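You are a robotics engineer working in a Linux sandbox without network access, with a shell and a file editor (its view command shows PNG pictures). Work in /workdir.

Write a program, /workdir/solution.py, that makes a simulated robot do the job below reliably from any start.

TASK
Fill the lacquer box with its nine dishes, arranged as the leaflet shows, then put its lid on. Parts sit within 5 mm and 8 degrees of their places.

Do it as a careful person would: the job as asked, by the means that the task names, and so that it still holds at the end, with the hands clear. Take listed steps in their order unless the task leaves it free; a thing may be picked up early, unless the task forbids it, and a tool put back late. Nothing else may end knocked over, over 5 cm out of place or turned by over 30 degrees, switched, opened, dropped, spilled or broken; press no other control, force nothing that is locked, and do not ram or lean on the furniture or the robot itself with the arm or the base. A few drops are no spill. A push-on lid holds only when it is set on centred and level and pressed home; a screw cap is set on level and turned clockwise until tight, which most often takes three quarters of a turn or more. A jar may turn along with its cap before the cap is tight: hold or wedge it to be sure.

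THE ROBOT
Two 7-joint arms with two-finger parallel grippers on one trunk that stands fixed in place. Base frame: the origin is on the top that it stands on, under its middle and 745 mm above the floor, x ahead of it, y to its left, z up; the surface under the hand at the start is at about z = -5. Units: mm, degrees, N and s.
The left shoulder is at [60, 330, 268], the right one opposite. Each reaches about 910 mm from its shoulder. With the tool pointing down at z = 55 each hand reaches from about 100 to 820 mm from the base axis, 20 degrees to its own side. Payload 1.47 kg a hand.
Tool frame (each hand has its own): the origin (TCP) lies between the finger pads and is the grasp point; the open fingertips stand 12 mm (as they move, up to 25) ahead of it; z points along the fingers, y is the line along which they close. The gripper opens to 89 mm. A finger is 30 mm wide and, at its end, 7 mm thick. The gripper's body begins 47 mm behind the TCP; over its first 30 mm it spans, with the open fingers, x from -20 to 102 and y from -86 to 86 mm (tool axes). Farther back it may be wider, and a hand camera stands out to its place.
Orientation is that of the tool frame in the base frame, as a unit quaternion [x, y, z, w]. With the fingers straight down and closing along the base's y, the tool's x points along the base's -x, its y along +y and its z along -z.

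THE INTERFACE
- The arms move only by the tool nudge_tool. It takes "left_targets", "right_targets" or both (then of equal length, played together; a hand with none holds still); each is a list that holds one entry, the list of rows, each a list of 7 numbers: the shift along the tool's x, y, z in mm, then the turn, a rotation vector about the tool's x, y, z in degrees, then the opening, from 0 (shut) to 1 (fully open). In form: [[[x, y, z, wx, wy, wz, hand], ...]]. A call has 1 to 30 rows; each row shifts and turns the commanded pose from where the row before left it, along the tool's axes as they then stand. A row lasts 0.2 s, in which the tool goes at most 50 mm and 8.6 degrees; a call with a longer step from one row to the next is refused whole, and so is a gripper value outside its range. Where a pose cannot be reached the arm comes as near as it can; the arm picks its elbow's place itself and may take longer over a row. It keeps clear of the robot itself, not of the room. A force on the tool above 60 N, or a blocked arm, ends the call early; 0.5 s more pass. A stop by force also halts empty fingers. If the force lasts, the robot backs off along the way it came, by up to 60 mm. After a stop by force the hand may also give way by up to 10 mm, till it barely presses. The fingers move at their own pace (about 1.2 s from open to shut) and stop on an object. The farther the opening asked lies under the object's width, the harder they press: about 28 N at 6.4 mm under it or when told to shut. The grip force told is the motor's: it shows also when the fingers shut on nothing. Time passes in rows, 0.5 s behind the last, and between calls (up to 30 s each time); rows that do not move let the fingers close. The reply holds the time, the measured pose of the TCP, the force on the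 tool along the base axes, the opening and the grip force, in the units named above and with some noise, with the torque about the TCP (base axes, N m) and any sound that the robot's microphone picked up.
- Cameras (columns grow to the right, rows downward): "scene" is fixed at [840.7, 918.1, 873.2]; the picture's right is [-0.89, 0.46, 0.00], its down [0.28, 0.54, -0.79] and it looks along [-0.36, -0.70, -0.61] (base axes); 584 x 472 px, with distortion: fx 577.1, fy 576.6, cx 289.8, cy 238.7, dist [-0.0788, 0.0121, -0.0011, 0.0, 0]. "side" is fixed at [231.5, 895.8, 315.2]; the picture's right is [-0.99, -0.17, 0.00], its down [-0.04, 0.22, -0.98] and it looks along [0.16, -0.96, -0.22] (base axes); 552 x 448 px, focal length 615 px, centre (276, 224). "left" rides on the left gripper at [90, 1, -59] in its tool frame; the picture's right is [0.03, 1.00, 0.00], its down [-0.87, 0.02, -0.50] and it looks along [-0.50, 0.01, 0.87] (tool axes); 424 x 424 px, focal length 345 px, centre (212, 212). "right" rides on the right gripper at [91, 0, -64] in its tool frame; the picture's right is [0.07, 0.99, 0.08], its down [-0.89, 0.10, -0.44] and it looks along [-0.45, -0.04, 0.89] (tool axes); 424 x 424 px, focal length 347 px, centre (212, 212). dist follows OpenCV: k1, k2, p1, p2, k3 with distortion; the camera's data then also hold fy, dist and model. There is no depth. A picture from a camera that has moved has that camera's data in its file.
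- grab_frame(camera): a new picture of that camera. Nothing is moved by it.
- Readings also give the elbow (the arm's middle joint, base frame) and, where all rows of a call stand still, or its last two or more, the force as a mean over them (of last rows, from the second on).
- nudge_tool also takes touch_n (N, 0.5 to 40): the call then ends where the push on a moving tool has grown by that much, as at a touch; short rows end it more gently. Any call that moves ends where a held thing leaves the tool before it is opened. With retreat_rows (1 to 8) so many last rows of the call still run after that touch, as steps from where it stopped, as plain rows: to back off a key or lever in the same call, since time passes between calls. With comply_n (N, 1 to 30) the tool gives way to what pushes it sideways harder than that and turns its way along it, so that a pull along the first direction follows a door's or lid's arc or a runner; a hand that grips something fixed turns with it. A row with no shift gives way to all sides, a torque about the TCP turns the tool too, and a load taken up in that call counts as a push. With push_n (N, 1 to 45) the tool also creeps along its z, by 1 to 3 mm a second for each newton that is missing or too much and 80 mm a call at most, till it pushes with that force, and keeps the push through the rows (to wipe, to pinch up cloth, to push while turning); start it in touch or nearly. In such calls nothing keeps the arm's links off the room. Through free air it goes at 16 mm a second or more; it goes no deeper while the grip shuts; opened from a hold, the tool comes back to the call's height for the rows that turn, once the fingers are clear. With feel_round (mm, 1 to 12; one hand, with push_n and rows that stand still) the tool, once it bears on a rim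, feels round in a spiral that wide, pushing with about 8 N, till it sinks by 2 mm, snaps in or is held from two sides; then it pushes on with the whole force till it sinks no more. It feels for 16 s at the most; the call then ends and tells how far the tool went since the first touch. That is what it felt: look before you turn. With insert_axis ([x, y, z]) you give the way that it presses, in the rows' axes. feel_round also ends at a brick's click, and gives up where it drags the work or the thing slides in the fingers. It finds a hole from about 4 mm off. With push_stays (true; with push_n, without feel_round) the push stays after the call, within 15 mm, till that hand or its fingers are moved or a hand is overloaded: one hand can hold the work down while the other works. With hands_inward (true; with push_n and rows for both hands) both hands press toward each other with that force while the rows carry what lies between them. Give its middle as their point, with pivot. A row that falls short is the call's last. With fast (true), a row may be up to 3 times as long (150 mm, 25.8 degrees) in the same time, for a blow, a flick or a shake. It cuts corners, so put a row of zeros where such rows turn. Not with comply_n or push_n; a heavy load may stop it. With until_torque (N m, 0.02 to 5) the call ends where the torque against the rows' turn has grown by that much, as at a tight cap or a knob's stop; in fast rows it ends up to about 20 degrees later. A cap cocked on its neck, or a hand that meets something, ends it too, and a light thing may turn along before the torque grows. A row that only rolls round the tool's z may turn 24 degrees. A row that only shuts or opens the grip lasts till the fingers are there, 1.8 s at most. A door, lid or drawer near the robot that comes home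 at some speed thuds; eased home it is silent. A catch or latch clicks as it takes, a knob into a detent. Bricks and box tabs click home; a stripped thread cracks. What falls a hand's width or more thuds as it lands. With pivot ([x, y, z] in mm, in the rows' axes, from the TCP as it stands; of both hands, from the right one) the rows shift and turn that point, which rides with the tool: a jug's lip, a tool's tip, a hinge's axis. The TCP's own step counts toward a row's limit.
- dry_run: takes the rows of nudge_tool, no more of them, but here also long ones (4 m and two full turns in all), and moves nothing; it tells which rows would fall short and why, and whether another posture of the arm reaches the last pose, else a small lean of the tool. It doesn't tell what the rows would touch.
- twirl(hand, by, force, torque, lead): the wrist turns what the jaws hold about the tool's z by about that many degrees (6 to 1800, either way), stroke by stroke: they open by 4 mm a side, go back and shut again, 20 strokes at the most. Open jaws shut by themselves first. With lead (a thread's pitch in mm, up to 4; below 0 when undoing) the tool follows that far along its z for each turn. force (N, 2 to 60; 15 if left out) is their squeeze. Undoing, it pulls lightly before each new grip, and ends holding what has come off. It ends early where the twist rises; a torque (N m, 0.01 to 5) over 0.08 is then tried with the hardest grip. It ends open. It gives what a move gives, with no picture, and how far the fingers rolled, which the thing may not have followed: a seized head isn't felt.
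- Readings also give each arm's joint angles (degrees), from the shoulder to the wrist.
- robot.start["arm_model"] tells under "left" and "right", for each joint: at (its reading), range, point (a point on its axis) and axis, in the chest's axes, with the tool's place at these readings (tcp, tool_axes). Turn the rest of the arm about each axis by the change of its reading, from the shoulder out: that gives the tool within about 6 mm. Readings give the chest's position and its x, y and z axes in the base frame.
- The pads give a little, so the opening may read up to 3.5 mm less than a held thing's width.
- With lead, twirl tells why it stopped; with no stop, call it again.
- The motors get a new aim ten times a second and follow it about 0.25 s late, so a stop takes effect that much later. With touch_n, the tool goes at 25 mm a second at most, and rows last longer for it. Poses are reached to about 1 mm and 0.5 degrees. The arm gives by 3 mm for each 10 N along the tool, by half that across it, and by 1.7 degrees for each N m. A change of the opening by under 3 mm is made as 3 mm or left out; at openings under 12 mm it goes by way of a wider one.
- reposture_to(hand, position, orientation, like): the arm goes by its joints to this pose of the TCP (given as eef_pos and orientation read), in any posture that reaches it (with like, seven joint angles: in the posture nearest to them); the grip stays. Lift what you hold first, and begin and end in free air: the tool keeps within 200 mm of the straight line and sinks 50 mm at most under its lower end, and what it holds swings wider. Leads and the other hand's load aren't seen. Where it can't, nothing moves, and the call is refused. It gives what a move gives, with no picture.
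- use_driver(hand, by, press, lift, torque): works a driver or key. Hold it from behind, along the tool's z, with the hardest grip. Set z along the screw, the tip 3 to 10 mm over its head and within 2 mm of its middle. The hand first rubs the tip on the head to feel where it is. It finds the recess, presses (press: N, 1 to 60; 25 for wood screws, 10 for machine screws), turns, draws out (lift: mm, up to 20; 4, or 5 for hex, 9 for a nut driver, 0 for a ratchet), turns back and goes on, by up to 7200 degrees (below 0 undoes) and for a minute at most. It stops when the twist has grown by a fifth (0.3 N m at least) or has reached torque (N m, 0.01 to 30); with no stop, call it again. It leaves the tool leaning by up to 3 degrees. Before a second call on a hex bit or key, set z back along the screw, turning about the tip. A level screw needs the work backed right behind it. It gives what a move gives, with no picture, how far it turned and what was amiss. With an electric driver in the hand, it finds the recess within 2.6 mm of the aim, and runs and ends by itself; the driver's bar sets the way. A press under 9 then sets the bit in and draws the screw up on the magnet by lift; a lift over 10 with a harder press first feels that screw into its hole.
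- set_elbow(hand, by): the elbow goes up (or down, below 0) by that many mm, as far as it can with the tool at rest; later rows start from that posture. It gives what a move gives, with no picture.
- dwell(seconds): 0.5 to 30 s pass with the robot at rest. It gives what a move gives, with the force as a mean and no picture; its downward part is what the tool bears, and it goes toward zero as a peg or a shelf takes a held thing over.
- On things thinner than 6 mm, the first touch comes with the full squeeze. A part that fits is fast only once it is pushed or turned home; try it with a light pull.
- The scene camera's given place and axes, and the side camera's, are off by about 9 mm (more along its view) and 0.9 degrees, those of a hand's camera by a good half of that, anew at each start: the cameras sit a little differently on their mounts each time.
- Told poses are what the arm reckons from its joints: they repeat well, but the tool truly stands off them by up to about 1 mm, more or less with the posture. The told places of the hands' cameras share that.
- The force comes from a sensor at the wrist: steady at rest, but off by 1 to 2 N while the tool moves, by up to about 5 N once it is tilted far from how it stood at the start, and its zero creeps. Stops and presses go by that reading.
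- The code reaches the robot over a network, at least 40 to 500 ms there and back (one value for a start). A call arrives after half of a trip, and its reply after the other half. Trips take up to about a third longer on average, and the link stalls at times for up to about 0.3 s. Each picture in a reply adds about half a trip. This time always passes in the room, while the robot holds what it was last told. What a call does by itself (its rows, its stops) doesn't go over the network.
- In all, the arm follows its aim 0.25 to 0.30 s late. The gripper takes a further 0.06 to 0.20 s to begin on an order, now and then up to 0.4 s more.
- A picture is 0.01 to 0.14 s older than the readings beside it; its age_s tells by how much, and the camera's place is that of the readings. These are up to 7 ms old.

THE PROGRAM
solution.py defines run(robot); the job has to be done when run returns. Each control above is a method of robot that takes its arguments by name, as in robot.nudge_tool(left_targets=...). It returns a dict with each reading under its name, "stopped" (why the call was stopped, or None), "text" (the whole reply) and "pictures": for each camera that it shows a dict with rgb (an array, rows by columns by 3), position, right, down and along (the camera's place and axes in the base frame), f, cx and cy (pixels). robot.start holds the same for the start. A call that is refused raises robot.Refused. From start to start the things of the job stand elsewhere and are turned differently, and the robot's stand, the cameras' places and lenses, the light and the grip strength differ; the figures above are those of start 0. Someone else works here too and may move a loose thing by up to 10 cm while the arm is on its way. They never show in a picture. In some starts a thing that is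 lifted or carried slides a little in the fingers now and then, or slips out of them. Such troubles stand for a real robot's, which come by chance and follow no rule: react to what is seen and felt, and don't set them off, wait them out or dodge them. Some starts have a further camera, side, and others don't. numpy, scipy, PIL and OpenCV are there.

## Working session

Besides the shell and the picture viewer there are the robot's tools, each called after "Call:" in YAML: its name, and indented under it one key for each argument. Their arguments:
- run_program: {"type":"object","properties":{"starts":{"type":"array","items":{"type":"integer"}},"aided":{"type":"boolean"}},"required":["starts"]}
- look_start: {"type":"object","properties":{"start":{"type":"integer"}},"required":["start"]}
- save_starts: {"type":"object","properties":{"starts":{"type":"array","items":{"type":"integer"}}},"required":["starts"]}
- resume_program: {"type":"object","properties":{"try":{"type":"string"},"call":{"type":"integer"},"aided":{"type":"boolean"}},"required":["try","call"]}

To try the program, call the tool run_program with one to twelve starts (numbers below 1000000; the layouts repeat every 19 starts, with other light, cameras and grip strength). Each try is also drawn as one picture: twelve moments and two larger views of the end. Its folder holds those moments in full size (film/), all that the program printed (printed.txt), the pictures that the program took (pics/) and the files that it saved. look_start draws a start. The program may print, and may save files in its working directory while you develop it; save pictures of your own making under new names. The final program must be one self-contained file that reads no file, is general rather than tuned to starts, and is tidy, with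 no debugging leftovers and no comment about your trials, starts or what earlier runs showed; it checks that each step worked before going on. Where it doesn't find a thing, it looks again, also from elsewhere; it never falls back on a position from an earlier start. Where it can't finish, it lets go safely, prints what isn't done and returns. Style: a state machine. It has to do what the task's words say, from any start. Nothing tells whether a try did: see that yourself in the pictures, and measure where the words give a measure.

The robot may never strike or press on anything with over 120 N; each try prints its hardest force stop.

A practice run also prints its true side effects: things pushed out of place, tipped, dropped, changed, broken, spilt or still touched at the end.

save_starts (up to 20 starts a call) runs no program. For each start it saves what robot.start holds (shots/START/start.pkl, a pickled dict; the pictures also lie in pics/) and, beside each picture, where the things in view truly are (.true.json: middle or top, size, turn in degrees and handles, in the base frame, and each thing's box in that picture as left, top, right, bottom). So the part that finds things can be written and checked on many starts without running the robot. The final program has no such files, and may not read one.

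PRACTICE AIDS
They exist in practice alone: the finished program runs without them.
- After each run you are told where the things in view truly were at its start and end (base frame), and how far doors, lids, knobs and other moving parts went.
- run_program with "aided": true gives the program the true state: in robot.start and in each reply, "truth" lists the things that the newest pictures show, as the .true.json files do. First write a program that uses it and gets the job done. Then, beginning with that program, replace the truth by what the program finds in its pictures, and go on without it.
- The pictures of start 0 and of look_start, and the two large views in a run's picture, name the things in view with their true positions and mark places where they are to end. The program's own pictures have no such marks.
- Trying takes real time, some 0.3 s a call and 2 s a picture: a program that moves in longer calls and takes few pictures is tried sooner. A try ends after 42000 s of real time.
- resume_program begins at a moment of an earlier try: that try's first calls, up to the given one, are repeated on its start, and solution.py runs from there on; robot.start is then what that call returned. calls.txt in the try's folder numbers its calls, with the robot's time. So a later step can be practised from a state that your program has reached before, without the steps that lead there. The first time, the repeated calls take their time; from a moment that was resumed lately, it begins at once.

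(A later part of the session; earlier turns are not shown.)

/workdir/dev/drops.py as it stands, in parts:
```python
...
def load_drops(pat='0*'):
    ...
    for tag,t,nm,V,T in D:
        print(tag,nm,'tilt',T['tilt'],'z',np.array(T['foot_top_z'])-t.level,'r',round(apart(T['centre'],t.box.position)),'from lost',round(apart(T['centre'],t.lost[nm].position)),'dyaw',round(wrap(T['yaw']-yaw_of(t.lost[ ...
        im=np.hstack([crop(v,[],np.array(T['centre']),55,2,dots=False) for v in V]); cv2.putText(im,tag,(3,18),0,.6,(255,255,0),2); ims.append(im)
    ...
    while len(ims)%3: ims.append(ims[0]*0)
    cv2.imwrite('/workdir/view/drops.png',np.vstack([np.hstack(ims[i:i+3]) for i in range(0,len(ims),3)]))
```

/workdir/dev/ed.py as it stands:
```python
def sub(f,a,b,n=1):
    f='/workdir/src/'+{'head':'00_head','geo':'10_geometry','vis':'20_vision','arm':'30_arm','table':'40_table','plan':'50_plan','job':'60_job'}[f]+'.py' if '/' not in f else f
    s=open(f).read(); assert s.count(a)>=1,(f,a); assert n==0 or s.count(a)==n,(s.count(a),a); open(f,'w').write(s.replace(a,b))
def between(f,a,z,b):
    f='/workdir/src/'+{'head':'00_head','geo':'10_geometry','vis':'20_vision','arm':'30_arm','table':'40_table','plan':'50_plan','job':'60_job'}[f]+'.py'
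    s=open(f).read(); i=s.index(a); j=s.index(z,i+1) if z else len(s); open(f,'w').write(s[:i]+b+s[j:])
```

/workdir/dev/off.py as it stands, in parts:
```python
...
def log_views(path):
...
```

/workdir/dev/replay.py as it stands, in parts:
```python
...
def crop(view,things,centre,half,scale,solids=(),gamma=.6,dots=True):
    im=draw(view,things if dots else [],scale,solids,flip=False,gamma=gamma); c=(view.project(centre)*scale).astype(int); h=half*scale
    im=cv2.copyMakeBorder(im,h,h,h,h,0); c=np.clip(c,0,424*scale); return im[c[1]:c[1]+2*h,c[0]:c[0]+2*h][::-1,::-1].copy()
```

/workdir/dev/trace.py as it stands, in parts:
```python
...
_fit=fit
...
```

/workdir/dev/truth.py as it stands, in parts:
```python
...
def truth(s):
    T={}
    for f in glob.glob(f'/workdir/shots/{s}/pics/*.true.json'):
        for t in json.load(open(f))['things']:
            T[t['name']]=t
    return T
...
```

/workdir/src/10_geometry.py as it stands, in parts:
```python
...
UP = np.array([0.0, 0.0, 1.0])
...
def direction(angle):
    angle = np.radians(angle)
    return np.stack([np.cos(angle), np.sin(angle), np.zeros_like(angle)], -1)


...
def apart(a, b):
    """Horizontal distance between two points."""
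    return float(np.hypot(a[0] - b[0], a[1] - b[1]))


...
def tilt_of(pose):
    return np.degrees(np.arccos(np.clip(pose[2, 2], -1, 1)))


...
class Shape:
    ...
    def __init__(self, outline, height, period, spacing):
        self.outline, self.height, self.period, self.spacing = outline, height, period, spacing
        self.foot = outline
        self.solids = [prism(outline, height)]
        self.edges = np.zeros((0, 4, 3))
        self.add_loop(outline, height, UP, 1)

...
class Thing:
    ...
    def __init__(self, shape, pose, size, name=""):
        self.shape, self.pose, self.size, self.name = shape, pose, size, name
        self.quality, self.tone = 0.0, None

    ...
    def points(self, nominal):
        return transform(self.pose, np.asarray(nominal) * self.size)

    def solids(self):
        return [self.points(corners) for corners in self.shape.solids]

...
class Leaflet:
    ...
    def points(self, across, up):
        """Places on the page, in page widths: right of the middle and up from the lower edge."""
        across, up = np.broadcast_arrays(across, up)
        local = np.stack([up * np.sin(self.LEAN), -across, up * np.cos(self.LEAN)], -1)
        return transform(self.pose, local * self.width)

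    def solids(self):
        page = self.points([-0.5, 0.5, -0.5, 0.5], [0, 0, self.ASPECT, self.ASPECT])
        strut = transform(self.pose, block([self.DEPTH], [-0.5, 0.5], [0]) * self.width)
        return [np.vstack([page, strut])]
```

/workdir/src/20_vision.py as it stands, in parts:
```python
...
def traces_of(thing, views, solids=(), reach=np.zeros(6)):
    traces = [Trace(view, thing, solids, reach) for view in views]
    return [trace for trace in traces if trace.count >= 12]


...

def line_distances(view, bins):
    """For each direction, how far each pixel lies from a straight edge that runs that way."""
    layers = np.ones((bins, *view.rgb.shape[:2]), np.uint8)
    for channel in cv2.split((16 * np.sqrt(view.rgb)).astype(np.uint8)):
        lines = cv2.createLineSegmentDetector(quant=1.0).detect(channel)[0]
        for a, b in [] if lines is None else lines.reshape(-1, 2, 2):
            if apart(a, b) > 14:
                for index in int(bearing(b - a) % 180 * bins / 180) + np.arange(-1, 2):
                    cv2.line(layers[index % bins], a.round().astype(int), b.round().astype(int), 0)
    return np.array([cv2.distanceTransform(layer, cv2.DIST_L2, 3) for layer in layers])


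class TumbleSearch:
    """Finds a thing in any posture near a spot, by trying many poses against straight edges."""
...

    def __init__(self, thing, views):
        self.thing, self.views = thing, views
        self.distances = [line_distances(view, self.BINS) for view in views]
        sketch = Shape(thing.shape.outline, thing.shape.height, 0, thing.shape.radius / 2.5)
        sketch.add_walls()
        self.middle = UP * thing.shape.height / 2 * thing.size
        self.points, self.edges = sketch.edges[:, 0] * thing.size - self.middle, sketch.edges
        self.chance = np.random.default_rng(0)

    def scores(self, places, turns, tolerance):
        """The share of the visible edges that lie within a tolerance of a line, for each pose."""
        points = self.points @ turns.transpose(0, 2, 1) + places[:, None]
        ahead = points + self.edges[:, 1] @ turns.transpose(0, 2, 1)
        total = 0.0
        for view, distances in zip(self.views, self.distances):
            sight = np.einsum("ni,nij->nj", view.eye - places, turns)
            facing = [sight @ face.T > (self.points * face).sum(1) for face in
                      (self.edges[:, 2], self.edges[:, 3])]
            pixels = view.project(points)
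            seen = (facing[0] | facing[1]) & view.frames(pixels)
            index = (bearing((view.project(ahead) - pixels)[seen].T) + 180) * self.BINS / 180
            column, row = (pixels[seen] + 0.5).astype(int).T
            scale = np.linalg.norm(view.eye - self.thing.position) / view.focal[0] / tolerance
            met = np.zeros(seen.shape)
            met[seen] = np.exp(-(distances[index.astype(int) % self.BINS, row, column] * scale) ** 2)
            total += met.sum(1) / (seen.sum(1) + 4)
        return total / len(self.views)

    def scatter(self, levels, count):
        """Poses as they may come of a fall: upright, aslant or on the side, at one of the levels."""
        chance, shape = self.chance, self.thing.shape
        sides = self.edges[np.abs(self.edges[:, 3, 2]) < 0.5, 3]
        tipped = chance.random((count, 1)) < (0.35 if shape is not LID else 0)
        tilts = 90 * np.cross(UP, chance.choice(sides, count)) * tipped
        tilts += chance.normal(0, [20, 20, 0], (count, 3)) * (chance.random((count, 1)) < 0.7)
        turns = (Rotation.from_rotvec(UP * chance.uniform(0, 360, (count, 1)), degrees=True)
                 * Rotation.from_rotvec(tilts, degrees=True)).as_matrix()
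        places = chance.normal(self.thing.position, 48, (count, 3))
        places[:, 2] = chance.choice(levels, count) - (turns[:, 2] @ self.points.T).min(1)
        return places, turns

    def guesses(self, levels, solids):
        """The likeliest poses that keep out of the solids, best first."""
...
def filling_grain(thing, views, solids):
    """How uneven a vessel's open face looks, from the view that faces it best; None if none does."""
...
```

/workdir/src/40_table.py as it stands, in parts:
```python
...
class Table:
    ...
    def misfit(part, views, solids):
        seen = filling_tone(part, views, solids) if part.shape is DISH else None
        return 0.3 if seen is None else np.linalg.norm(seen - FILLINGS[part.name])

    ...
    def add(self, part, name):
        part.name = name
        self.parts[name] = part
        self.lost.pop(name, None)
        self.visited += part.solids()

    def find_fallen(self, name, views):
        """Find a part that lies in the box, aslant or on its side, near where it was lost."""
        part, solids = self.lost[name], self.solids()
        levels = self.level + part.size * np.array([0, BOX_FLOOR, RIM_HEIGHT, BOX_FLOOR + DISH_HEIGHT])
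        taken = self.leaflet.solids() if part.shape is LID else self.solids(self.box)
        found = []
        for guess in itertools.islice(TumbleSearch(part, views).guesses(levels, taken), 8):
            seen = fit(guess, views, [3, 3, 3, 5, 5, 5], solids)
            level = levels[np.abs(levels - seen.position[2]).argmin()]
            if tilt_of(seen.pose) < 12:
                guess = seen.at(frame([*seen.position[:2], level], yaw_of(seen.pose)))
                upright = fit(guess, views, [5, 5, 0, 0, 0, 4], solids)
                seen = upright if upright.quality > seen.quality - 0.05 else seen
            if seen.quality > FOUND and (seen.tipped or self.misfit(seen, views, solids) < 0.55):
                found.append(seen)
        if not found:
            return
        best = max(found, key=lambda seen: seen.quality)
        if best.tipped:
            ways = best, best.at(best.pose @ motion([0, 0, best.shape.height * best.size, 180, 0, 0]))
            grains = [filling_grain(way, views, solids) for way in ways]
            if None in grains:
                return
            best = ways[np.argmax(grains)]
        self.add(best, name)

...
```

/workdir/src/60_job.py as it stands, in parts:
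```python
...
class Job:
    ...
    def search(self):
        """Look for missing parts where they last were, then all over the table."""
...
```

Call:
run_program:
  starts: [68,72,74,75,84,89]
  aided: true

```text
start 68: the program ran to its end; ended at 472 s after 231 calls; force stops 0; side effects: none; picture: runs/021_start68/film.png
truly, at the start (base frame, mm): lacquer box base middle [346.0, -111.0, 6.0], turned -139.0 degrees; jujube dish middle [375.0, 322.0, 12.0], turned 160.0 degrees; rice puff dish middle [595.0, -319.0, 12.0], turned -156.0 degrees; ginkgo nut dish middle [199.0, -404.0, 12.0], turned -34.0 degrees; dried apricot dish middle [153.0, 109.0, 12.0], turned 19.0 degrees; black sesame sweet dish middle [585.0, -223.0, 12.0], turned -146.0 degrees; pine pollen sweet dish middle [146.0, 194.0, 12.0], turned 66.0 degrees; berry sweet dish middle [540.0, 45.0, 12.0], turned -111.0 degrees; walnut dish middle [430.0, -319.0, 12.0], turned 150.0 degrees; pine nut cup middle [463.0, -489.0, 20.0], turned 16.0 degrees; lacquer box lid middle [574.0, 314.0, 37.0], turned 64.0 degrees; lacquer box leaflet middle [742.0, -168.0, 127.0], turned -78.0 degrees
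truly, at the end (base frame, mm): lacquer box base middle [346.0, -111.0, 6.0], turned -139.0 degrees; jujube dish middle [375.0, 322.0, 12.0], turned 160.0 degrees; rice puff dish middle [595.0, -319.0, 12.0], turned -156.0 degrees; ginkgo nut dish middle [199.0, -404.0, 12.0], turned -34.0 degrees; dried apricot dish middle [153.0, 109.0, 12.0], turned 19.0 degrees; black sesame sweet dish middle [585.0, -223.0, 12.0], turned -146.0 degrees; pine pollen sweet dish middle [538.0, -72.0, 12.0], turned 176.0 degrees; berry sweet dish middle [540.0, 45.0, 12.0], turned -111.0 degrees; walnut dish middle [430.0, -319.0, 12.0], turned 150.0 degrees; pine nut cup middle [463.0, -489.0, 20.0], turned 16.0 degrees; lacquer box lid middle [574.0, 314.0, 37.0], turned 64.0 degrees
Not found: pollen dish
Not in place: lid, pine nut cup, apricot dish, berry dish, ginkgo dish, jujube dish, pollen dish, rice dish, sesame dish, walnut dish

start 72: the program ran to its end; ended at 1692 s after 584 calls; force stops 0; side effects: none; picture: runs/021_start72/film.png
truly, at the start (base frame, mm): lacquer box base middle [317.0, 121.0, 4.0], turned -142.0 degrees; jujube dish middle [489.0, 442.0, 10.0], turned -52.0 degrees; rice puff dish middle [390.0, -50.0, 10.0], turned -33.0 degrees; ginkgo nut dish middle [133.0, 87.0, 10.0], turned 19.0 degrees; dried apricot dish middle [223.0, -35.0, 10.0], turned 128.0 degrees; black sesame sweet dish middle [166.0, -177.0, 10.0], turned 104.0 degrees; pine pollen sweet dish middle [488.0, 196.0, 10.0], turned -137.0 degrees; berry sweet dish middle [418.0, 316.0, 10.0], turned -142.0 degrees; walnut dish middle [539.0, 298.0, 10.0], turned -135.0 degrees; pine nut cup middle [78.0, 158.0, 18.0], turned 87.0 degrees; lacquer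 box lid middle [725.0, 183.0, 36.0], turned 41.0 degrees; lacquer box leaflet middle [428.0, -235.0, 122.0], turned -140.0 degrees
truly, at the end (base frame, mm): lacquer box base middle [317.0, 121.0, 4.0], turned -142.0 degrees; jujube dish middle [489.0, 442.0, 10.0], turned -52.0 degrees; rice puff dish middle [390.0, -50.0, 10.0], turned -33.0 degrees; ginkgo nut dish middle [133.0, 87.0, 10.0], turned 19.0 degrees; dried apricot dish middle [223.0, -35.0, 10.0], turned 128.0 degrees; black sesame sweet dish middle [166.0, -177.0, 10.0], turned 104.0 degrees; pine pollen sweet dish middle [373.0, 106.0, 30.0], turned -63.0 degrees; berry sweet dish middle [418.0, 316.0, 10.0], turned -142.0 degrees; walnut dish middle [539.0, 298.0, 10.0], turned -135.0 degrees; pine nut cup middle [78.0, 158.0, 18.0], turned 87.0 degrees; lacquer box lid middle [725.0, 183.0, 36.0], turned 41.0 degrees; lacquer box leaflet middle [428.0, -235.0, 122.0], turned -140.0 degrees; shed crock middle [50.0, -566.0, 72.0], turned -139.0 degrees
Not in place: lid, pine nut cup, apricot dish, berry dish, ginkgo dish, jujube dish, pollen dish, rice dish, sesame dish, walnut dish

start 74: the program ran to its end; ended at 1119 s after 671 calls; force stops 0; side effects: none; picture: runs/021_start74/film.png
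truly, at the start (base frame, mm): lacquer box base middle [464.0, 84.0, 2.0], turned 49.0 degrees; jujube dish middle [128.0, -38.0, 8.0], turned 131.0 degrees; rice puff dish middle [245.0, 158.0, 8.0], turned 64.0 degrees; ginkgo nut dish middle [493.0, -81.0, 8.0], turned -38.0 degrees; dried apricot dish middle [279.0, 63.0, 8.0], turned -106.0 degrees; black sesame sweet dish middle [258.0, -140.0, 8.0], turned -86.0 degrees; pine pollen sweet dish middle [364.0, 305.0, 8.0], turned 16.0 degrees; berry sweet dish middle [259.0, 338.0, 8.0], turned -170.0 degrees; walnut dish middle [384.0, -181.0, 8.0], turned 145.0 degrees; pine nut cup middle [375.0, 516.0, 15.0], turned 152.0 degrees; lacquer box lid middle [614.0, 484.0, 32.0], turned -133.0 degrees; lacquer box leaflet middle [702.0, 39.0, 127.0], turned -101.0 degrees
truly, at the end (base frame, mm): lacquer box base middle [465.0, 86.0, 2.0], turned 49.0 degrees; jujube dish middle [309.0, 172.0, 8.0], turned -13.0 degrees; rice puff dish middle [430.0, -85.0, 8.0], turned -131.0 degrees; ginkgo nut dish middle [469.0, 25.0, 16.0], turned -86.0 degrees; dried apricot dish middle [511.0, 47.0, 16.0], turned -41.0 degrees; black sesame sweet dish middle [526.0, 90.0, 16.0], turned 4.0 degrees; pine pollen sweet dish middle [549.0, 275.0, 8.0], turned 48.0 degrees; berry sweet dish middle [444.0, 261.0, 8.0], turned 94.0 degrees; walnut dish middle [343.0, 248.0, 8.0], turned 140.0 degrees; pine nut cup middle [375.0, 516.0, 15.0], turned 152.0 degrees; lacquer box lid middle [614.0, 484.0, 32.0], turned -133.0 degrees
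Found no way to put the jujube dish in its place.
Not in place: lid, pine nut cup, berry dish, jujube dish, pollen dish, rice dish, walnut dish

start 75: the program ran to its end; ended at 752 s after 311 calls; force stops 0; side effects: none; picture: runs/021_start75/film.png
truly, at the start (base frame, mm): lacquer box base middle [431.0, -124.0, 10.0], turned 107.0 degrees; jujube dish middle [430.0, -284.0, 15.0], turned -109.0 degrees; rice puff dish middle [197.0, -450.0, 15.0], turned 8.0 degrees; ginkgo nut dish middle [505.0, 38.0, 15.0], turned -20.0 degrees; dried apricot dish middle [406.0, -437.0, 15.0], turned -143.0 degrees; black sesame sweet dish middle [368.0, 159.0, 15.0], turned -170.0 degrees; pine pollen sweet dish middle [513.0, -272.0, 15.0], turned -35.0 degrees; berry sweet dish middle [175.0, 163.0, 15.0], turned -173.0 degrees; walnut dish middle [299.0, 312.0, 15.0], turned 136.0 degrees; pine nut cup middle [216.0, 32.0, 22.0], turned 144.0 degrees; lacquer box lid middle [481.0, 362.0, 39.0], turned 59.0 degrees; lacquer box leaflet middle [680.0, -43.0, 124.0], turned -89.0 degrees; shed crock middle [678.0, -647.0, 76.0], turned -33.0 degrees
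truly, at the end (base frame, mm): lacquer box base middle [433.0, -123.0, 10.0], turned 107.0 degrees; jujube dish middle [430.0, -284.0, 15.0], turned -109.0 degrees; rice puff dish middle [197.0, -450.0, 15.0], turned 8.0 degrees; ginkgo nut dish middle [450.0, -179.0, 23.0], turned -73.0 degrees; dried apricot dish middle [485.0, -150.0, 23.0], turned -28.0 degrees; black sesame sweet dish middle [354.0, 36.0, 15.0], turned 17.0 degrees; pine pollen sweet dish middle [461.0, 51.0, 15.0], turned 61.0 degrees; berry sweet dish middle [532.0, -27.0, 21.0], turned 117.0 degrees; walnut dish middle [299.0, 312.0, 15.0], turned 136.0 degrees; pine nut cup middle [216.0, 32.0, 22.0], turned 144.0 degrees; lacquer box lid middle [481.0, 362.0, 39.0], turned 59.0 degrees
Found no way to put the berry dish in its place.
Not in place: lid, pine nut cup, berry dish, jujube dish, pollen dish, rice dish, sesame dish, walnut dish

start 84: the program ran to its end; ended at 615 s after 299 calls; force stops 0; side effects: none; picture: runs/021_start84/film.png
truly, at the start (base frame, mm): lacquer box base middle [362.0, -60.0, 1.0], turned -63.0 degrees; jujube dish middle [25.0, 212.0, 6.0], turned 80.0 degrees; rice puff dish middle [515.0, -309.0, 6.0], turned -97.0 degrees; ginkgo nut dish middle [141.0, 68.0, 6.0], turned -105.0 degrees; dried apricot dish middle [114.0, -74.0, 6.0], turned 30.0 degrees; black sesame sweet dish middle [355.0, -468.0, 6.0], turned 131.0 degrees; pine pollen sweet dish middle [510.0, -201.0, 6.0], turned -103.0 degrees; berry sweet dish middle [298.0, -350.0, 6.0], turned -1.0 degrees; walnut dish middle [294.0, 174.0, 6.0], turned -131.0 degrees; pine nut cup middle [168.0, -156.0, 13.0], turned -72.0 degrees; lacquer box lid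 middle [293.0, 357.0, 29.0], turned 176.0 degrees; lacquer box leaflet middle [611.0, 64.0, 129.0], turned -62.0 degrees
truly, at the end (base frame, mm): lacquer box base middle [362.0, -60.0, 1.0], turned -63.0 degrees; jujube dish middle [25.0, 212.0, 6.0], turned 80.0 degrees; rice puff dish middle [515.0, -309.0, 6.0], turned -97.0 degrees; ginkgo nut dish middle [141.0, 68.0, 6.0], turned -105.0 degrees; dried apricot dish middle [114.0, -74.0, 6.0], turned 30.0 degrees; black sesame sweet dish middle [472.0, 46.0, 6.0], turned 28.0 degrees; pine pollen sweet dish middle [381.0, -5.0, 14.0], turned 71.0 degrees; berry sweet dish middle [298.0, -350.0, 6.0], turned -1.0 degrees; walnut dish middle [294.0, 174.0, 6.0], turned -131.0 degrees; pine nut cup middle [168.0, -156.0, 13.0], turned -72.0 degrees; lacquer box lid middle [293.0, 357.0, 29.0], turned 176.0 degrees
Found no way to put the sesame dish in its place.
Not in place: lid, pine nut cup, apricot dish, berry dish, ginkgo dish, jujube dish, rice dish, sesame dish, walnut dish

start 89: the program ran to its end; ended at 1151 s after 561 calls; force stops 0; side effects: none; picture: runs/021_start89/film.png
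truly, at the start (base frame, mm): lacquer box base middle [402.0, -23.0, 7.0], turned -92.0 degrees; jujube dish middle [518.0, -303.0, 12.0], turned 76.0 degrees; rice puff dish middle [179.0, 80.0, 12.0], turned -158.0 degrees; ginkgo nut dish middle [312.0, -422.0, 12.0], turned -55.0 degrees; dried apricot dish middle [405.0, -312.0, 12.0], turned 2.0 degrees; black sesame sweet dish middle [558.0, 146.0, 12.0], turned -161.0 degrees; pine pollen sweet dish middle [450.0, -201.0, 12.0], turned -102.0 degrees; berry sweet dish middle [207.0, -114.0, 12.0], turned 175.0 degrees; walnut dish middle [428.0, 131.0, 12.0], turned 14.0 degrees; pine nut cup middle [293.0, -221.0, 20.0], turned 15.0 degrees; lacquer box lid middle [506.0, 326.0, 37.0], turned 28.0 degrees; lacquer box leaflet middle [709.0, -26.0, 123.0], turned -91.0 degrees; shed crock middle [693.0, -557.0, 75.0], turned -132.0 degrees
truly, at the end (base frame, mm): lacquer box base middle [404.0, -25.0, 7.0], turned -91.0 degrees; jujube dish middle [409.0, -30.0, 36.0], turned 129.0 degrees; rice puff dish middle [362.0, -68.0, 20.0], turned -138.0 degrees; ginkgo nut dish middle [403.0, -86.0, 20.0], turned -91.0 degrees; dried apricot dish middle [446.0, -70.0, 20.0], turned -46.0 degrees; black sesame sweet dish middle [465.0, -26.0, 20.0], turned -1.0 degrees; pine pollen sweet dish middle [448.0, 17.0, 20.0], turned 43.0 degrees; berry sweet dish middle [406.0, 36.0, 20.0], turned 89.0 degrees; walnut dish middle [362.0, 20.0, 20.0], turned 133.0 degrees; pine nut cup middle [293.0, -221.0, 20.0], turned 15.0 degrees; lacquer box lid middle [506.0, 326.0, 37.0], turned 28.0 degrees
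Found no way to put the walnut dish in its place.
Not in place: lid, pine nut cup, jujube dish, walnut dish
```

```bash
cd /workdir/dev && cat > sq.py <<'P'
"""one short token per event"""
import sys,glob,re
for d in sorted(glob.glob(f'/workdir/runs/{sys.argv[1]}*')):
    out=[]
    for l in open(d+'/trace.txt'):
        w=l.split(); t=w[2]
        if t=='DROP': out.append('DROP')
        elif t=='choose>APPRO':
            m=re.search(r"== (...).*\('(.)\w+', \d+, (-?\d+), (-?\d+), (\w+).*tilt (\d+)",l); out.append(f"| {w[0]}:{m[1]}-{m[2]}"+('' if m[5]=='True' else f"~{m[3]},{m[4]}")+(f" t{m[6]}" if m[6]!='0' else ''))
        elif t.startswith('search'):
            f=re.findall(r'!fallen (\w+) (\d)v (\w+) true tilt(\d+) r(\d+)(?: err(\d+))?',l); last={x[0]:x for x in f}
            out+=[f"F({x[0]} {x[1]}v {x[2]}/{x[3]} r{x[4]} e{x[5]})" for x in last.values()] or ['s']
        elif t not in('survey>CALIB','read_leaflet>SEARC','approach>GRIP','align>LOWER','lower>RELEA','inspect>CHOOS','finish>END','calibrate>READ_','recover>SEARC'): out.append(t[:5]+t[t.index('>'):][:3])
        elif '!' in l: out.append(t[:4]+'!')
    s=' '.join(out); n=int(sys.argv[2]) if sys.argv[2:] else 900
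    print('##',d.split('/')[-1],w[1],s[:n]+(' ...' if len(s)>n else ''))
P
python sq.py 021
```

```text
## 021_start68 472s s | 71:pol-r~-90,-20 | 88:pol-r DROP F(pol 6v none/180 r196 e)
## 021_start72 1692s s | 71:pol-l DROP F(pol 4v tilt90/90 r58 e1) | 99:pol-l~-90,0 t90 appro>SE F(pol 4v tilt90/90 r58 e1) | 112:pol-l~-90,0 t90 appro>SE F(pol 4v tilt91/90 r58 e1) | 125:pol-l~-90,0 t91 appro>SE F(pol 4v tilt90/90 r58 e2) | 137:pol-l~-90,0 t90 appro>SE F(pol 4v tilt90/90 r58 e2) | 149:pol-l~-90,0 t90 appro>SE F(pol 4v tilt90/90 r58 e2) | 161:pol-l~-90,0 t90 appro>SE F(pol 4v tilt90/90 r58 e2) | 174:pol-l~-90,0 t90 appro>SE F(pol 4v tilt90/90 r58 e2) | 186:pol-l~-90,0 t90 appro>SE F(pol 4v tilt90/90 r58 e2) | 199:pol-l~-90,0 t90 appro>SE F(pol 4v tilt91/90 r58 e2) | 212:pol-l~-90,0 t91 appro>SE F(pol 4v tilt91/90 r58 e2) | 226:pol-l~-90,0 t91 appro>SE F(pol 4v tilt90/90 r58 e2) | 238:pol-l~-90,0 t90 appro>SE F(pol 4v tilt90/90 r58 e1) | 250:pol-l~-90,0 t90 appro>SE F(pol 4v tilt90/90 r58 e2) | 262:pol-l~-90,0 t90 appro>SE F(pol 4v tilt90/90 r58 e1) | 275:pol-l~-90,0 t90 appro>SE F(pol 4v tilt ...
## 021_start74 1119s s | 69:pol-l | 93:ses-l DROP F(ses 3v tilt16/16 r62 e1) | 113:ses-l t16 | 132:apr-l | 150:gin-r | 173:ber-l~-90,10 | 197:ber-l | 216:wal-r DROP F(wal 3v tilt0/0 r52 e1) | 243:wal-l | 267:ric-r DROP F(ric 3v tilt0/0 r50 e1) | 295:ric-r | 314:juj-r~-90,-20 | 330:juj-r DROP F(juj 5v tilt2/180 r176 e126) | 353:wal-r~-90,10 lower>AL lower>AL lower>AL lower>AL lower>AL lower>AL lower>CA carry>CA carry>AL lower>AL lower>AL lower>AL lower>AL lower>AL lower>AL lower>CA carry>CA carry>CA carry>CA lower>AL lower>AL lower>AL lower>AL lower>AL lower>AL lower>CA carry>CA carry>AL lower>AL lower>AL lower>AL lower>AL lower>AL lower>AL lower>CA lower>AL lower>AL lower>AL lower>AL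 lower>AL lower>AL lower>CA lower>AL lower>AL lower>AL lower>AL lower>AL lower>AL lower>CA lower>AL lower>AL lower>AL lower>AL lower>AL lower>AL lower>CA lower>AL lower>AL lower>AL lower>AL lower>AL lower>AL lower>CA lower>AL low ...
## 021_start75 752s s | 69:pol-r grip>>RE s | 80:pol-r~0,0 | 97:pol-r | 117:ses-r DROP s | 133:ses-r | 150:apr-r DROP F(apr 3v tilt15/15 r58 e0) | 172:apr-r t15 | 190:gin-r | 207:ber-r DROP F(ber 5v tilt7/90 r140 e132) | 239:pol-r~-90,0 inspe>SE F(ber 5v tilt6/90 r138 e128) | 270:ses-r~90,0 inspe>SE F(ber 6v tilt5/90 r138 e119) choos>FI
## 021_start84 615s s | 69:pol-r DROP F(pol 3v tilt0/0 r49 e2) | 90:pol-r | 108:ses-r DROP s | 126:ses-r grip>>RE s | 137:ses-r grip>>RE s | 148:ses-r grip>>RE s | 159:ses-r grip>>RE s | 169:ses-r grip>>RE s | 180:ses-r grip>>RE s | 189:ses-r grip>>RE s | 198:ses-r grip>>RE s | 209:ses-r grip>>RE s | 220:ses-r grip>>RE s | 229:ses-r appro>SE s | 238:ses-r grip>>RE s | 247:ses-r appro>SE s | 253:ses-r appro>SE s | 259:ses-r grip>>RE s | 268:ses-r grip>>RE s | 277:ses-r appro>SE s | 285:ses-r grip>>RE s choos>FI
## 021_start89 1150s s | 69:pol-r DROP F(pol 3v tilt15/15 r66 e1) | 89:pol-r t15 | 108:ses-l | 136:apr-r DROP F(apr 3v tilt0/0 r57 e1) | 160:apr-r | 178:gin-r DROP s | 195:gin-r | 212:ber-r DROP F(ber 3v tilt0/0 r32 e1) | 230:ber-r | 248:wal-l | 280:ric-l DROP F(ric 3v tilt0/0 r83 e1) | 301:ric-l | 331:juj-r DROP F(juj 3v tilt9/61 r4 e77) | 352:wal-r~-90,0 grip>>RE F(wal 3v tilt0/0 r61 e1) | 366:wal-r~-90,0 grip>>RE F(wal 3v tilt5/0 r61 e5) | 382:wal-r~-90,0 t5 grip>>RE F(wal 3v tilt0/0 r61 e3) | 396:wal-r~-90,0 grip>>RE F(wal 3v tilt0/0 r61 e3) | 410:wal-r~-90,0 grip>>RE F(wal 3v tilt0/0 r61 e3) | 425:wal-r~-90,0 grip>>RE F(wal 3v tilt0/0 r61 e3) | 440:wal-r~-90,0 grip>>RE F(wal 3v tilt0/0 r61 e3) | 455:wal-r~-90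,0 grip>>RE F(wal 3v tilt0/0 r61 e3) | 470:wal-r~-90,0 grip>>RE F(wal 3v tilt0/0 r61 e1) | 485:wal-r~-90,0 grip>>RE F(wal 3v tilt0/0 r61 e3) | 499:wal-r~-90,0 grip>>RE F(wal 3v tilt0/0 r61 e3) | 514 ...
```

```bash
cd /workdir/dev && sed -n '/^126 /,/^150 /p' ../runs/021_start84/trace.txt | grep -v search | cut -c1-170 | head -8; sed -n '/^69 /,/^82 /p' ../runs/021_start75/trace.txt | cut -c1-220 | tail -6; cat > t.py <<'P'
from drops import *
D=load_drops('021*'); ims=[]; seen=set()
for tag,t,nm,V,T in D[::-1]:
    key=(tag[:2],nm)
    if key in seen or T['tilt']<50: continue
    seen.add(key); print(tag,nm,len(V),T['tilt'],'from lost',round(apart(T['centre'],t.lost[nm].position)))
    im=np.hstack([crop(v,[],np.array(T['centre']),75,2,dots=False) for v in (V*2)[:6]]); cv2.putText(im,tag,(3,18),0,.6,(255,255,0),2); ims.append(im)
V=[v for v in log_views('021_start84') if v.i>120][:6]
ims.append(np.hstack([crop(v,[],np.array([472,46,6.]),150,1,dots=False) for v in V])); print(V[1].truth['black sesame sweet dish'])
cv2.imwrite('/workdir/view/drops.png',np.vstack(ims))
P
python t.py
```

```text
126 259s choose>APPRO  == sesame dish ('right', 0, 90, 0, True) tilt 0 
129 264s approach>GRIP se0.69 se0.69 terr[-0.8  0.2 -0.9  0.2] 
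131 269s grip>RECOV  gap 7.8 touch6.2
133 273s recover>SEARC   
137 281s choose>APPRO  == sesame dish ('right', 0, 90, 0, True) tilt 0 
140 285s approach>GRIP se0.69 se0.69 terr[-0.9 -0.  -0.9  0.1] 
142 291s grip>RECOV  gap 7.8 touch5.9
144 294s recover>SEARC   
281 646s align>LOWER se0.85 se0.84 slid[ 0.  -0.9  1.1 -0.8 -0.1 -0.3] terr[ 0.4 -0.4  1.4 -0.5]tilt1 box terr[ 0.   0.6  0.1 -0.3] 
284 653s lower>RELEA  [-86.6 174.5  -6.8   0.3   0.3] touch6.5
290 665s inspect>SEARC 0.86 0.86 gi0.80 gi0.79 ap0.85 ap0.84 be0.00 be0.00 0.89 0.89 be0.00 be0.00 [-86.8 174.5  -7.2   0.3   0. ] terr[ 0.7 -0.4  0.1 -0. ] worst 1.6 
306 727s search>CHOOS  lid[481 362] pin[215  32] juj[ 430 -283] wal[299 312] ric[ 196 -450] pol[460  50] ses[354  35] ber[421 -62] !fallen ber 3v none true tilt90 r138 !fallen ber 4v none true tilt90 r138 !fallen ber 5v 
306 727s choose>FINIS   
311 752s finish>END   
89.4 jujube dish 3 61 from lost 43
75.10 berry dish 6 90 from lost 124
74.7 jujube dish 3 180 from lost 115
72.13 pollen dish 4 90 from lost 18
68.3 pollen dish 6 180 from lost 130
{'name': 'black sesame sweet dish', 'centre': [472.0, 46.0, 6.0], 'size': [56.0, 69.0, 31.0], 'yaw': 28.0, 'tilt': 0, 'foot_top_z': [-9.0, 21.0]}
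```

View /workdir/view/drops.png

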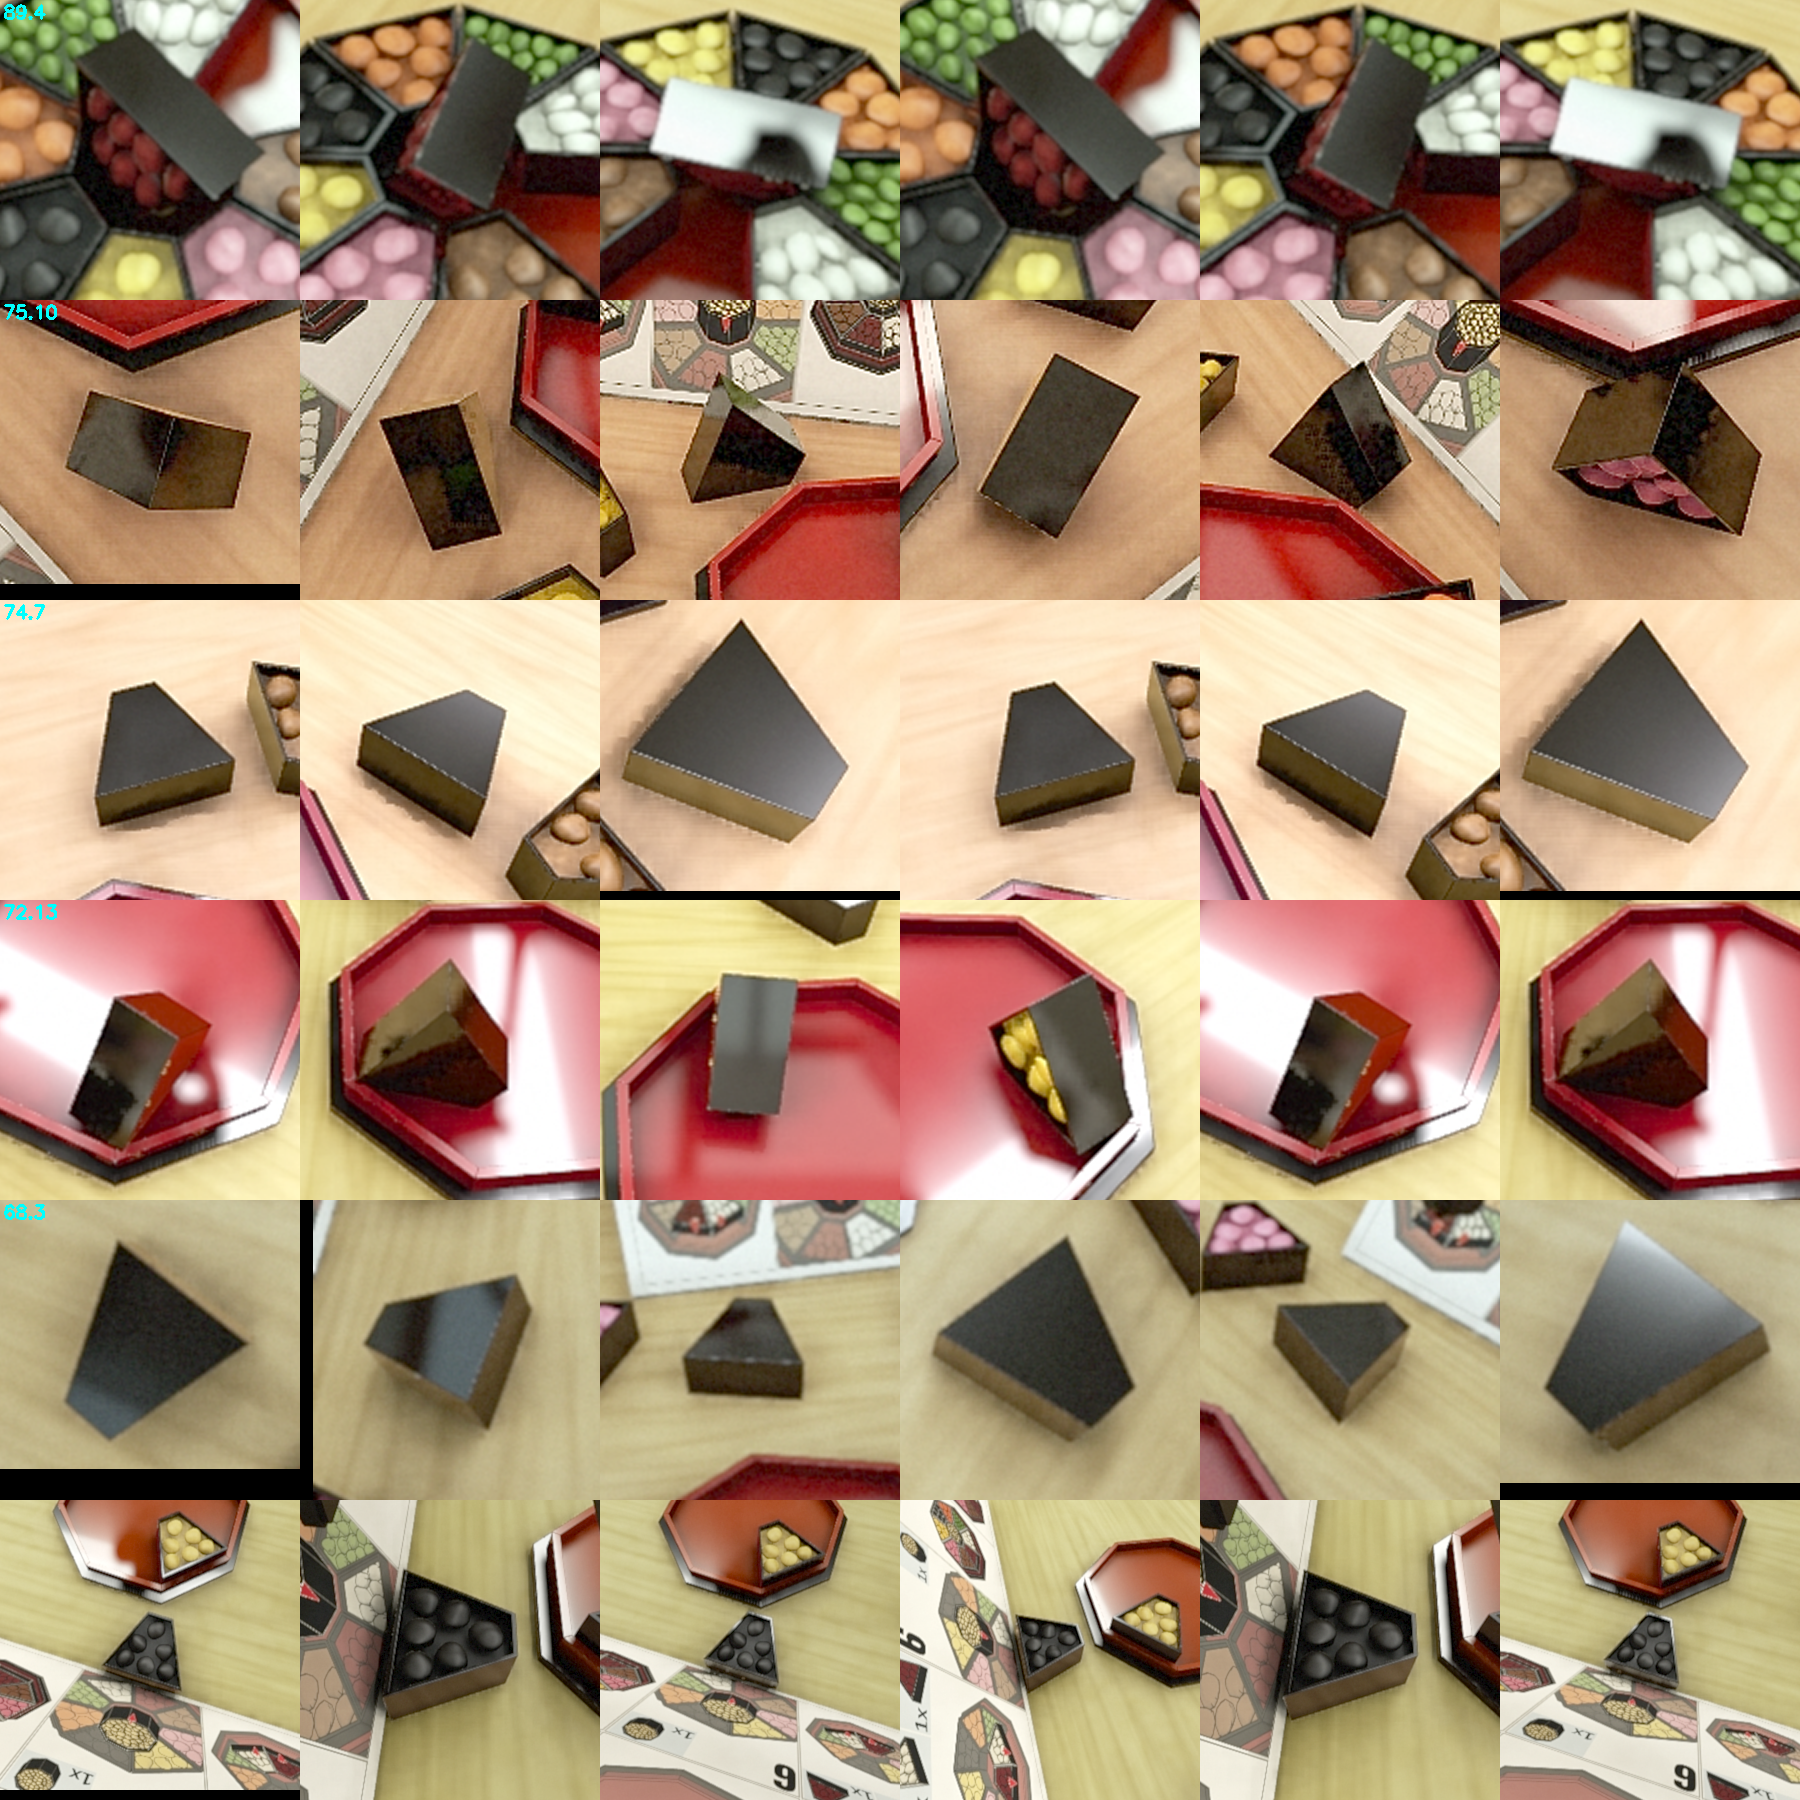

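```bash
cd /workdir/dev && python - <<'P'
from ed import *
sub('vis','''def line_distances(view, bins):
    """For each direction, how far each pixel lies from a straight edge that runs that way."""
''','''def line_distances(view, known, bins):
    """For each direction, how far each pixel lies from a straight edge that no known thing explains."""
    explained = np.vstack([[-99, -99], *(trace.pixels for thing in known for trace in traces_of(thing, [view]))])
''')
sub('vis','            if apart(a, b) > 14:','            if apart(a, b) > 14 and cdist(np.linspace(a, b, 7), explained).min(1).mean() > 3.5:')
sub('vis','''    def __init__(self, thing, views):
        self.thing, self.views = thing, views
        self.distances = [line_distances(view, self.BINS) for view in views]''','''    def __init__(self, thing, views, known):
        self.thing, self.views = thing, views
        self.distances = [line_distances(view, known, self.BINS) for view in views]''')
sub('vis','chance.normal(self.thing.position, 48, (count, 3))','self.thing.position + direction(chance.uniform(0, 360, count)) * chance.uniform(0, 160, (count, 1))')
sub('vis','''        total = 0.0
        for view, distances''','''        total, count = 0.0, 12.0
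        for view, distances''')
sub('vis','''            total += met.sum(1) / (seen.sum(1) + 4)
        return total / len(self.views)''','''            total, count = total + met.sum(1), count + seen.sum(1)
        return total / count''')
sub('table','TumbleSearch(part, views)','TumbleSearch(part, views, [self.box, *self.parts.values()])')
P
cat > t.py <<'P'
from drops import *
from multiprocessing import Pool
D=load_drops(); seen=set(); E=[]
for d in D:
    key=(d[0][:2],d[2],len(d[3]))
    if key not in seen and len(d[3])>2: seen.add(key); E.append(d)
def one(i):
    tag,t,nm,V,T=E[i]
    t0=time.time(); p=t.lost[nm]; k=p.size; S=t.solids()
    G=list(itertools.islice(TumbleSearch(p,V,[t.box,*t.parts.values()]).guesses(t.level+np.array([0,7.5,21,40])*k,t.solids(t.box)),8)); t1=time.time()
    F=[off._fit(g,V,[3,3,3,5,5,5],S) for g in G]
    err=lambda g:np.linalg.norm(g.points(UP*g.shape.height/2)-T['centre'])
    def show(L):
        if not L: return '-'
        g,f=max(L,key=lambda x:x[0].quality+x[1].quality); return f'{g.quality:.2f} {f.quality:.2f} t{tilt_of(f.pose):.0f} e{err(f):.0f} g{filling_grain(f,V,S) or 0:.2f} m{t.misfit(f,V,S):.2f}'
    return f"{tag} {len(V)} {nm[:3]} {T['tilt']} {t1-t0:.0f}s "+show([x for x in zip(G,F) if err(x[1])<6])+' | '+show([x for x in zip(G,F) if err(x[1])>25])
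with Pool(2) as P: print('\n'.join(P.map(one,range(len(E)),1)))
P
OMP_NUM_THREADS=1 OPENBLAS_NUM_THREADS=1 python t.py
```

```text
47.0 3 apr 0 4s 0.39 0.65 t4 e5 g0.26 m0.27 | 0.33 0.08 t99 e97 g0.02 m0.42
47.1 3 gin 90 5s 0.63 0.89 t90 e2 g0.00 m0.91 | 0.40 0.02 t18 e255 g0.02 m0.30
47.2 3 ber 30 4s 0.61 0.85 t29 e3 g0.17 m0.08 | -
48.0 3 ber 0 4s 0.42 0.80 t0 e2 g0.23 m0.09 | 0.36 0.36 t72 e186 g0.00 m0.33
48.1 3 wal 90 4s 0.70 0.88 t90 e2 g0.00 m0.48 | 0.41 0.15 t62 e138 g0.00 m0.10
48.2 3 ric 0 4s 0.41 0.71 t6 e5 g0.23 m0.09 | 0.38 0.14 t50 e195 g0.00 m0.30
49.0 3 gin 90 4s 0.52 0.60 t90 e1 g0.06 m1.40 | 0.28 0.07 t24 e84 g0.03 m0.60
50.0 3 pol 0 4s 0.51 0.65 t4 e5 g0.15 m0.12 | 0.38 0.28 t25 e170 g0.20 m0.44
52.0 3 ber 0 4s 0.49 0.77 t0 e2 g0.16 m0.05 | 0.40 0.10 t123 e123 g0.00 m0.37
65.1 3 ses 15 4s 0.43 0.70 t24 e4 g0.47 m0.25 | 0.41 0.21 t111 e122 g0.00 m0.84
68.0 3 pol 180 4s 0.59 0.57 t1 e2 g0.08 m1.04 | 0.37 0.32 t120 e85 g0.05 m0.63
68.1 4 pol 180 6s 0.62 0.56 t1 e2 g0.08 m1.11 | -
68.2 5 pol 180 7s 0.62 0.57 t1 e1 g0.07 m1.08 | -
68.3 6 pol 180 8s 0.65 0.55 t0 e2 g0.08 m1.06 | -
72.0 3 pol 90 4s 0.55 0.65 t90 e1 g0.07 m1.06 | 0.37 0.05 t39 e142 g0.02 m0.31
72.1 4 pol 90 6s 0.58 0.70 t90 e1 g0.37 m0.88 | -
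74.0 3 ses 16 5s 0.59 0.77 t16 e1 g0.47 m0.14 | 0.38 0.44 t90 e112 g0.01 m0.90
74.1 3 wal 0 4s 0.50 0.77 t0 e1 g0.30 m0.14 | 0.39 0.38 t138 e133 g0.00 m0.64
74.2 3 ric 0 4s 0.50 0.71 t1 e0 g0.18 m0.08 | -
74.3 3 juj 180 4s 0.58 0.66 t1 e1 g0.07 m0.71 | -
74.4 4 juj 180 6s 0.63 0.68 t1 e0 g0.07 m0.70 | -
74.5 5 juj 180 7s 0.64 0.70 t1 e0 g0.07 m0.71 | -
75.0 3 apr 15 4s 0.45 0.73 t15 e0 g0.28 m0.10 | 0.34 0.56 t86 e139 g0.00 m0.30
75.1 3 ber 90 4s 0.62 0.78 t90 e1 g0.11 m0.93 | 0.35 0.54 t98 e84 g0.00 m0.28
75.2 4 ber 90 6s 0.64 0.80 t90 e1 g0.11 m0.96 | 0.32 0.52 t90 e27 g0.11 m0.94
75.3 5 ber 90 7s 0.67 0.78 t90 e1 g0.11 m0.97 | 0.31 0.38 t36 e143 g0.42 m0.23
75.10 6 ber 90 8s 0.57 0.80 t90 e1 g0.37 m0.98 | 0.31 0.50 t48 e81 g0.00 m0.40
84.0 3 pol 0 4s 0.54 0.71 t1 e1 g0.18 m0.22 | 0.41 0.39 t106 e155 g0.01 m0.66
89.0 3 pol 15 4s 0.54 0.63 t15 e1 g0.21 m0.08 | 0.40 0.34 t128 e185 g0.03 m0.65
89.1 3 apr 0 4s 0.44 0.62 t0 e1 g0.23 m0.24 | 0.43 0.32 t93 e152 g0.00 m0.76
89.2 3 ber 0 4s - | 0.37 0.46 t38 e179 g0.00 m0.16
89.3 3 ric 0 5s 0.44 0.71 t1 e2 g0.20 m0.09 | 0.36 0.32 t68 e141 g0.00 m0.10
89.4 3 juj 61 5s - | 0.43 0.26 t33 e153 g0.00 m0.76
89.5 3 wal 0 5s 0.37 0.54 t9 e2 g0.30 m0.16 | 0.35 0.23 t34 e173 g0.02 m0.38
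```

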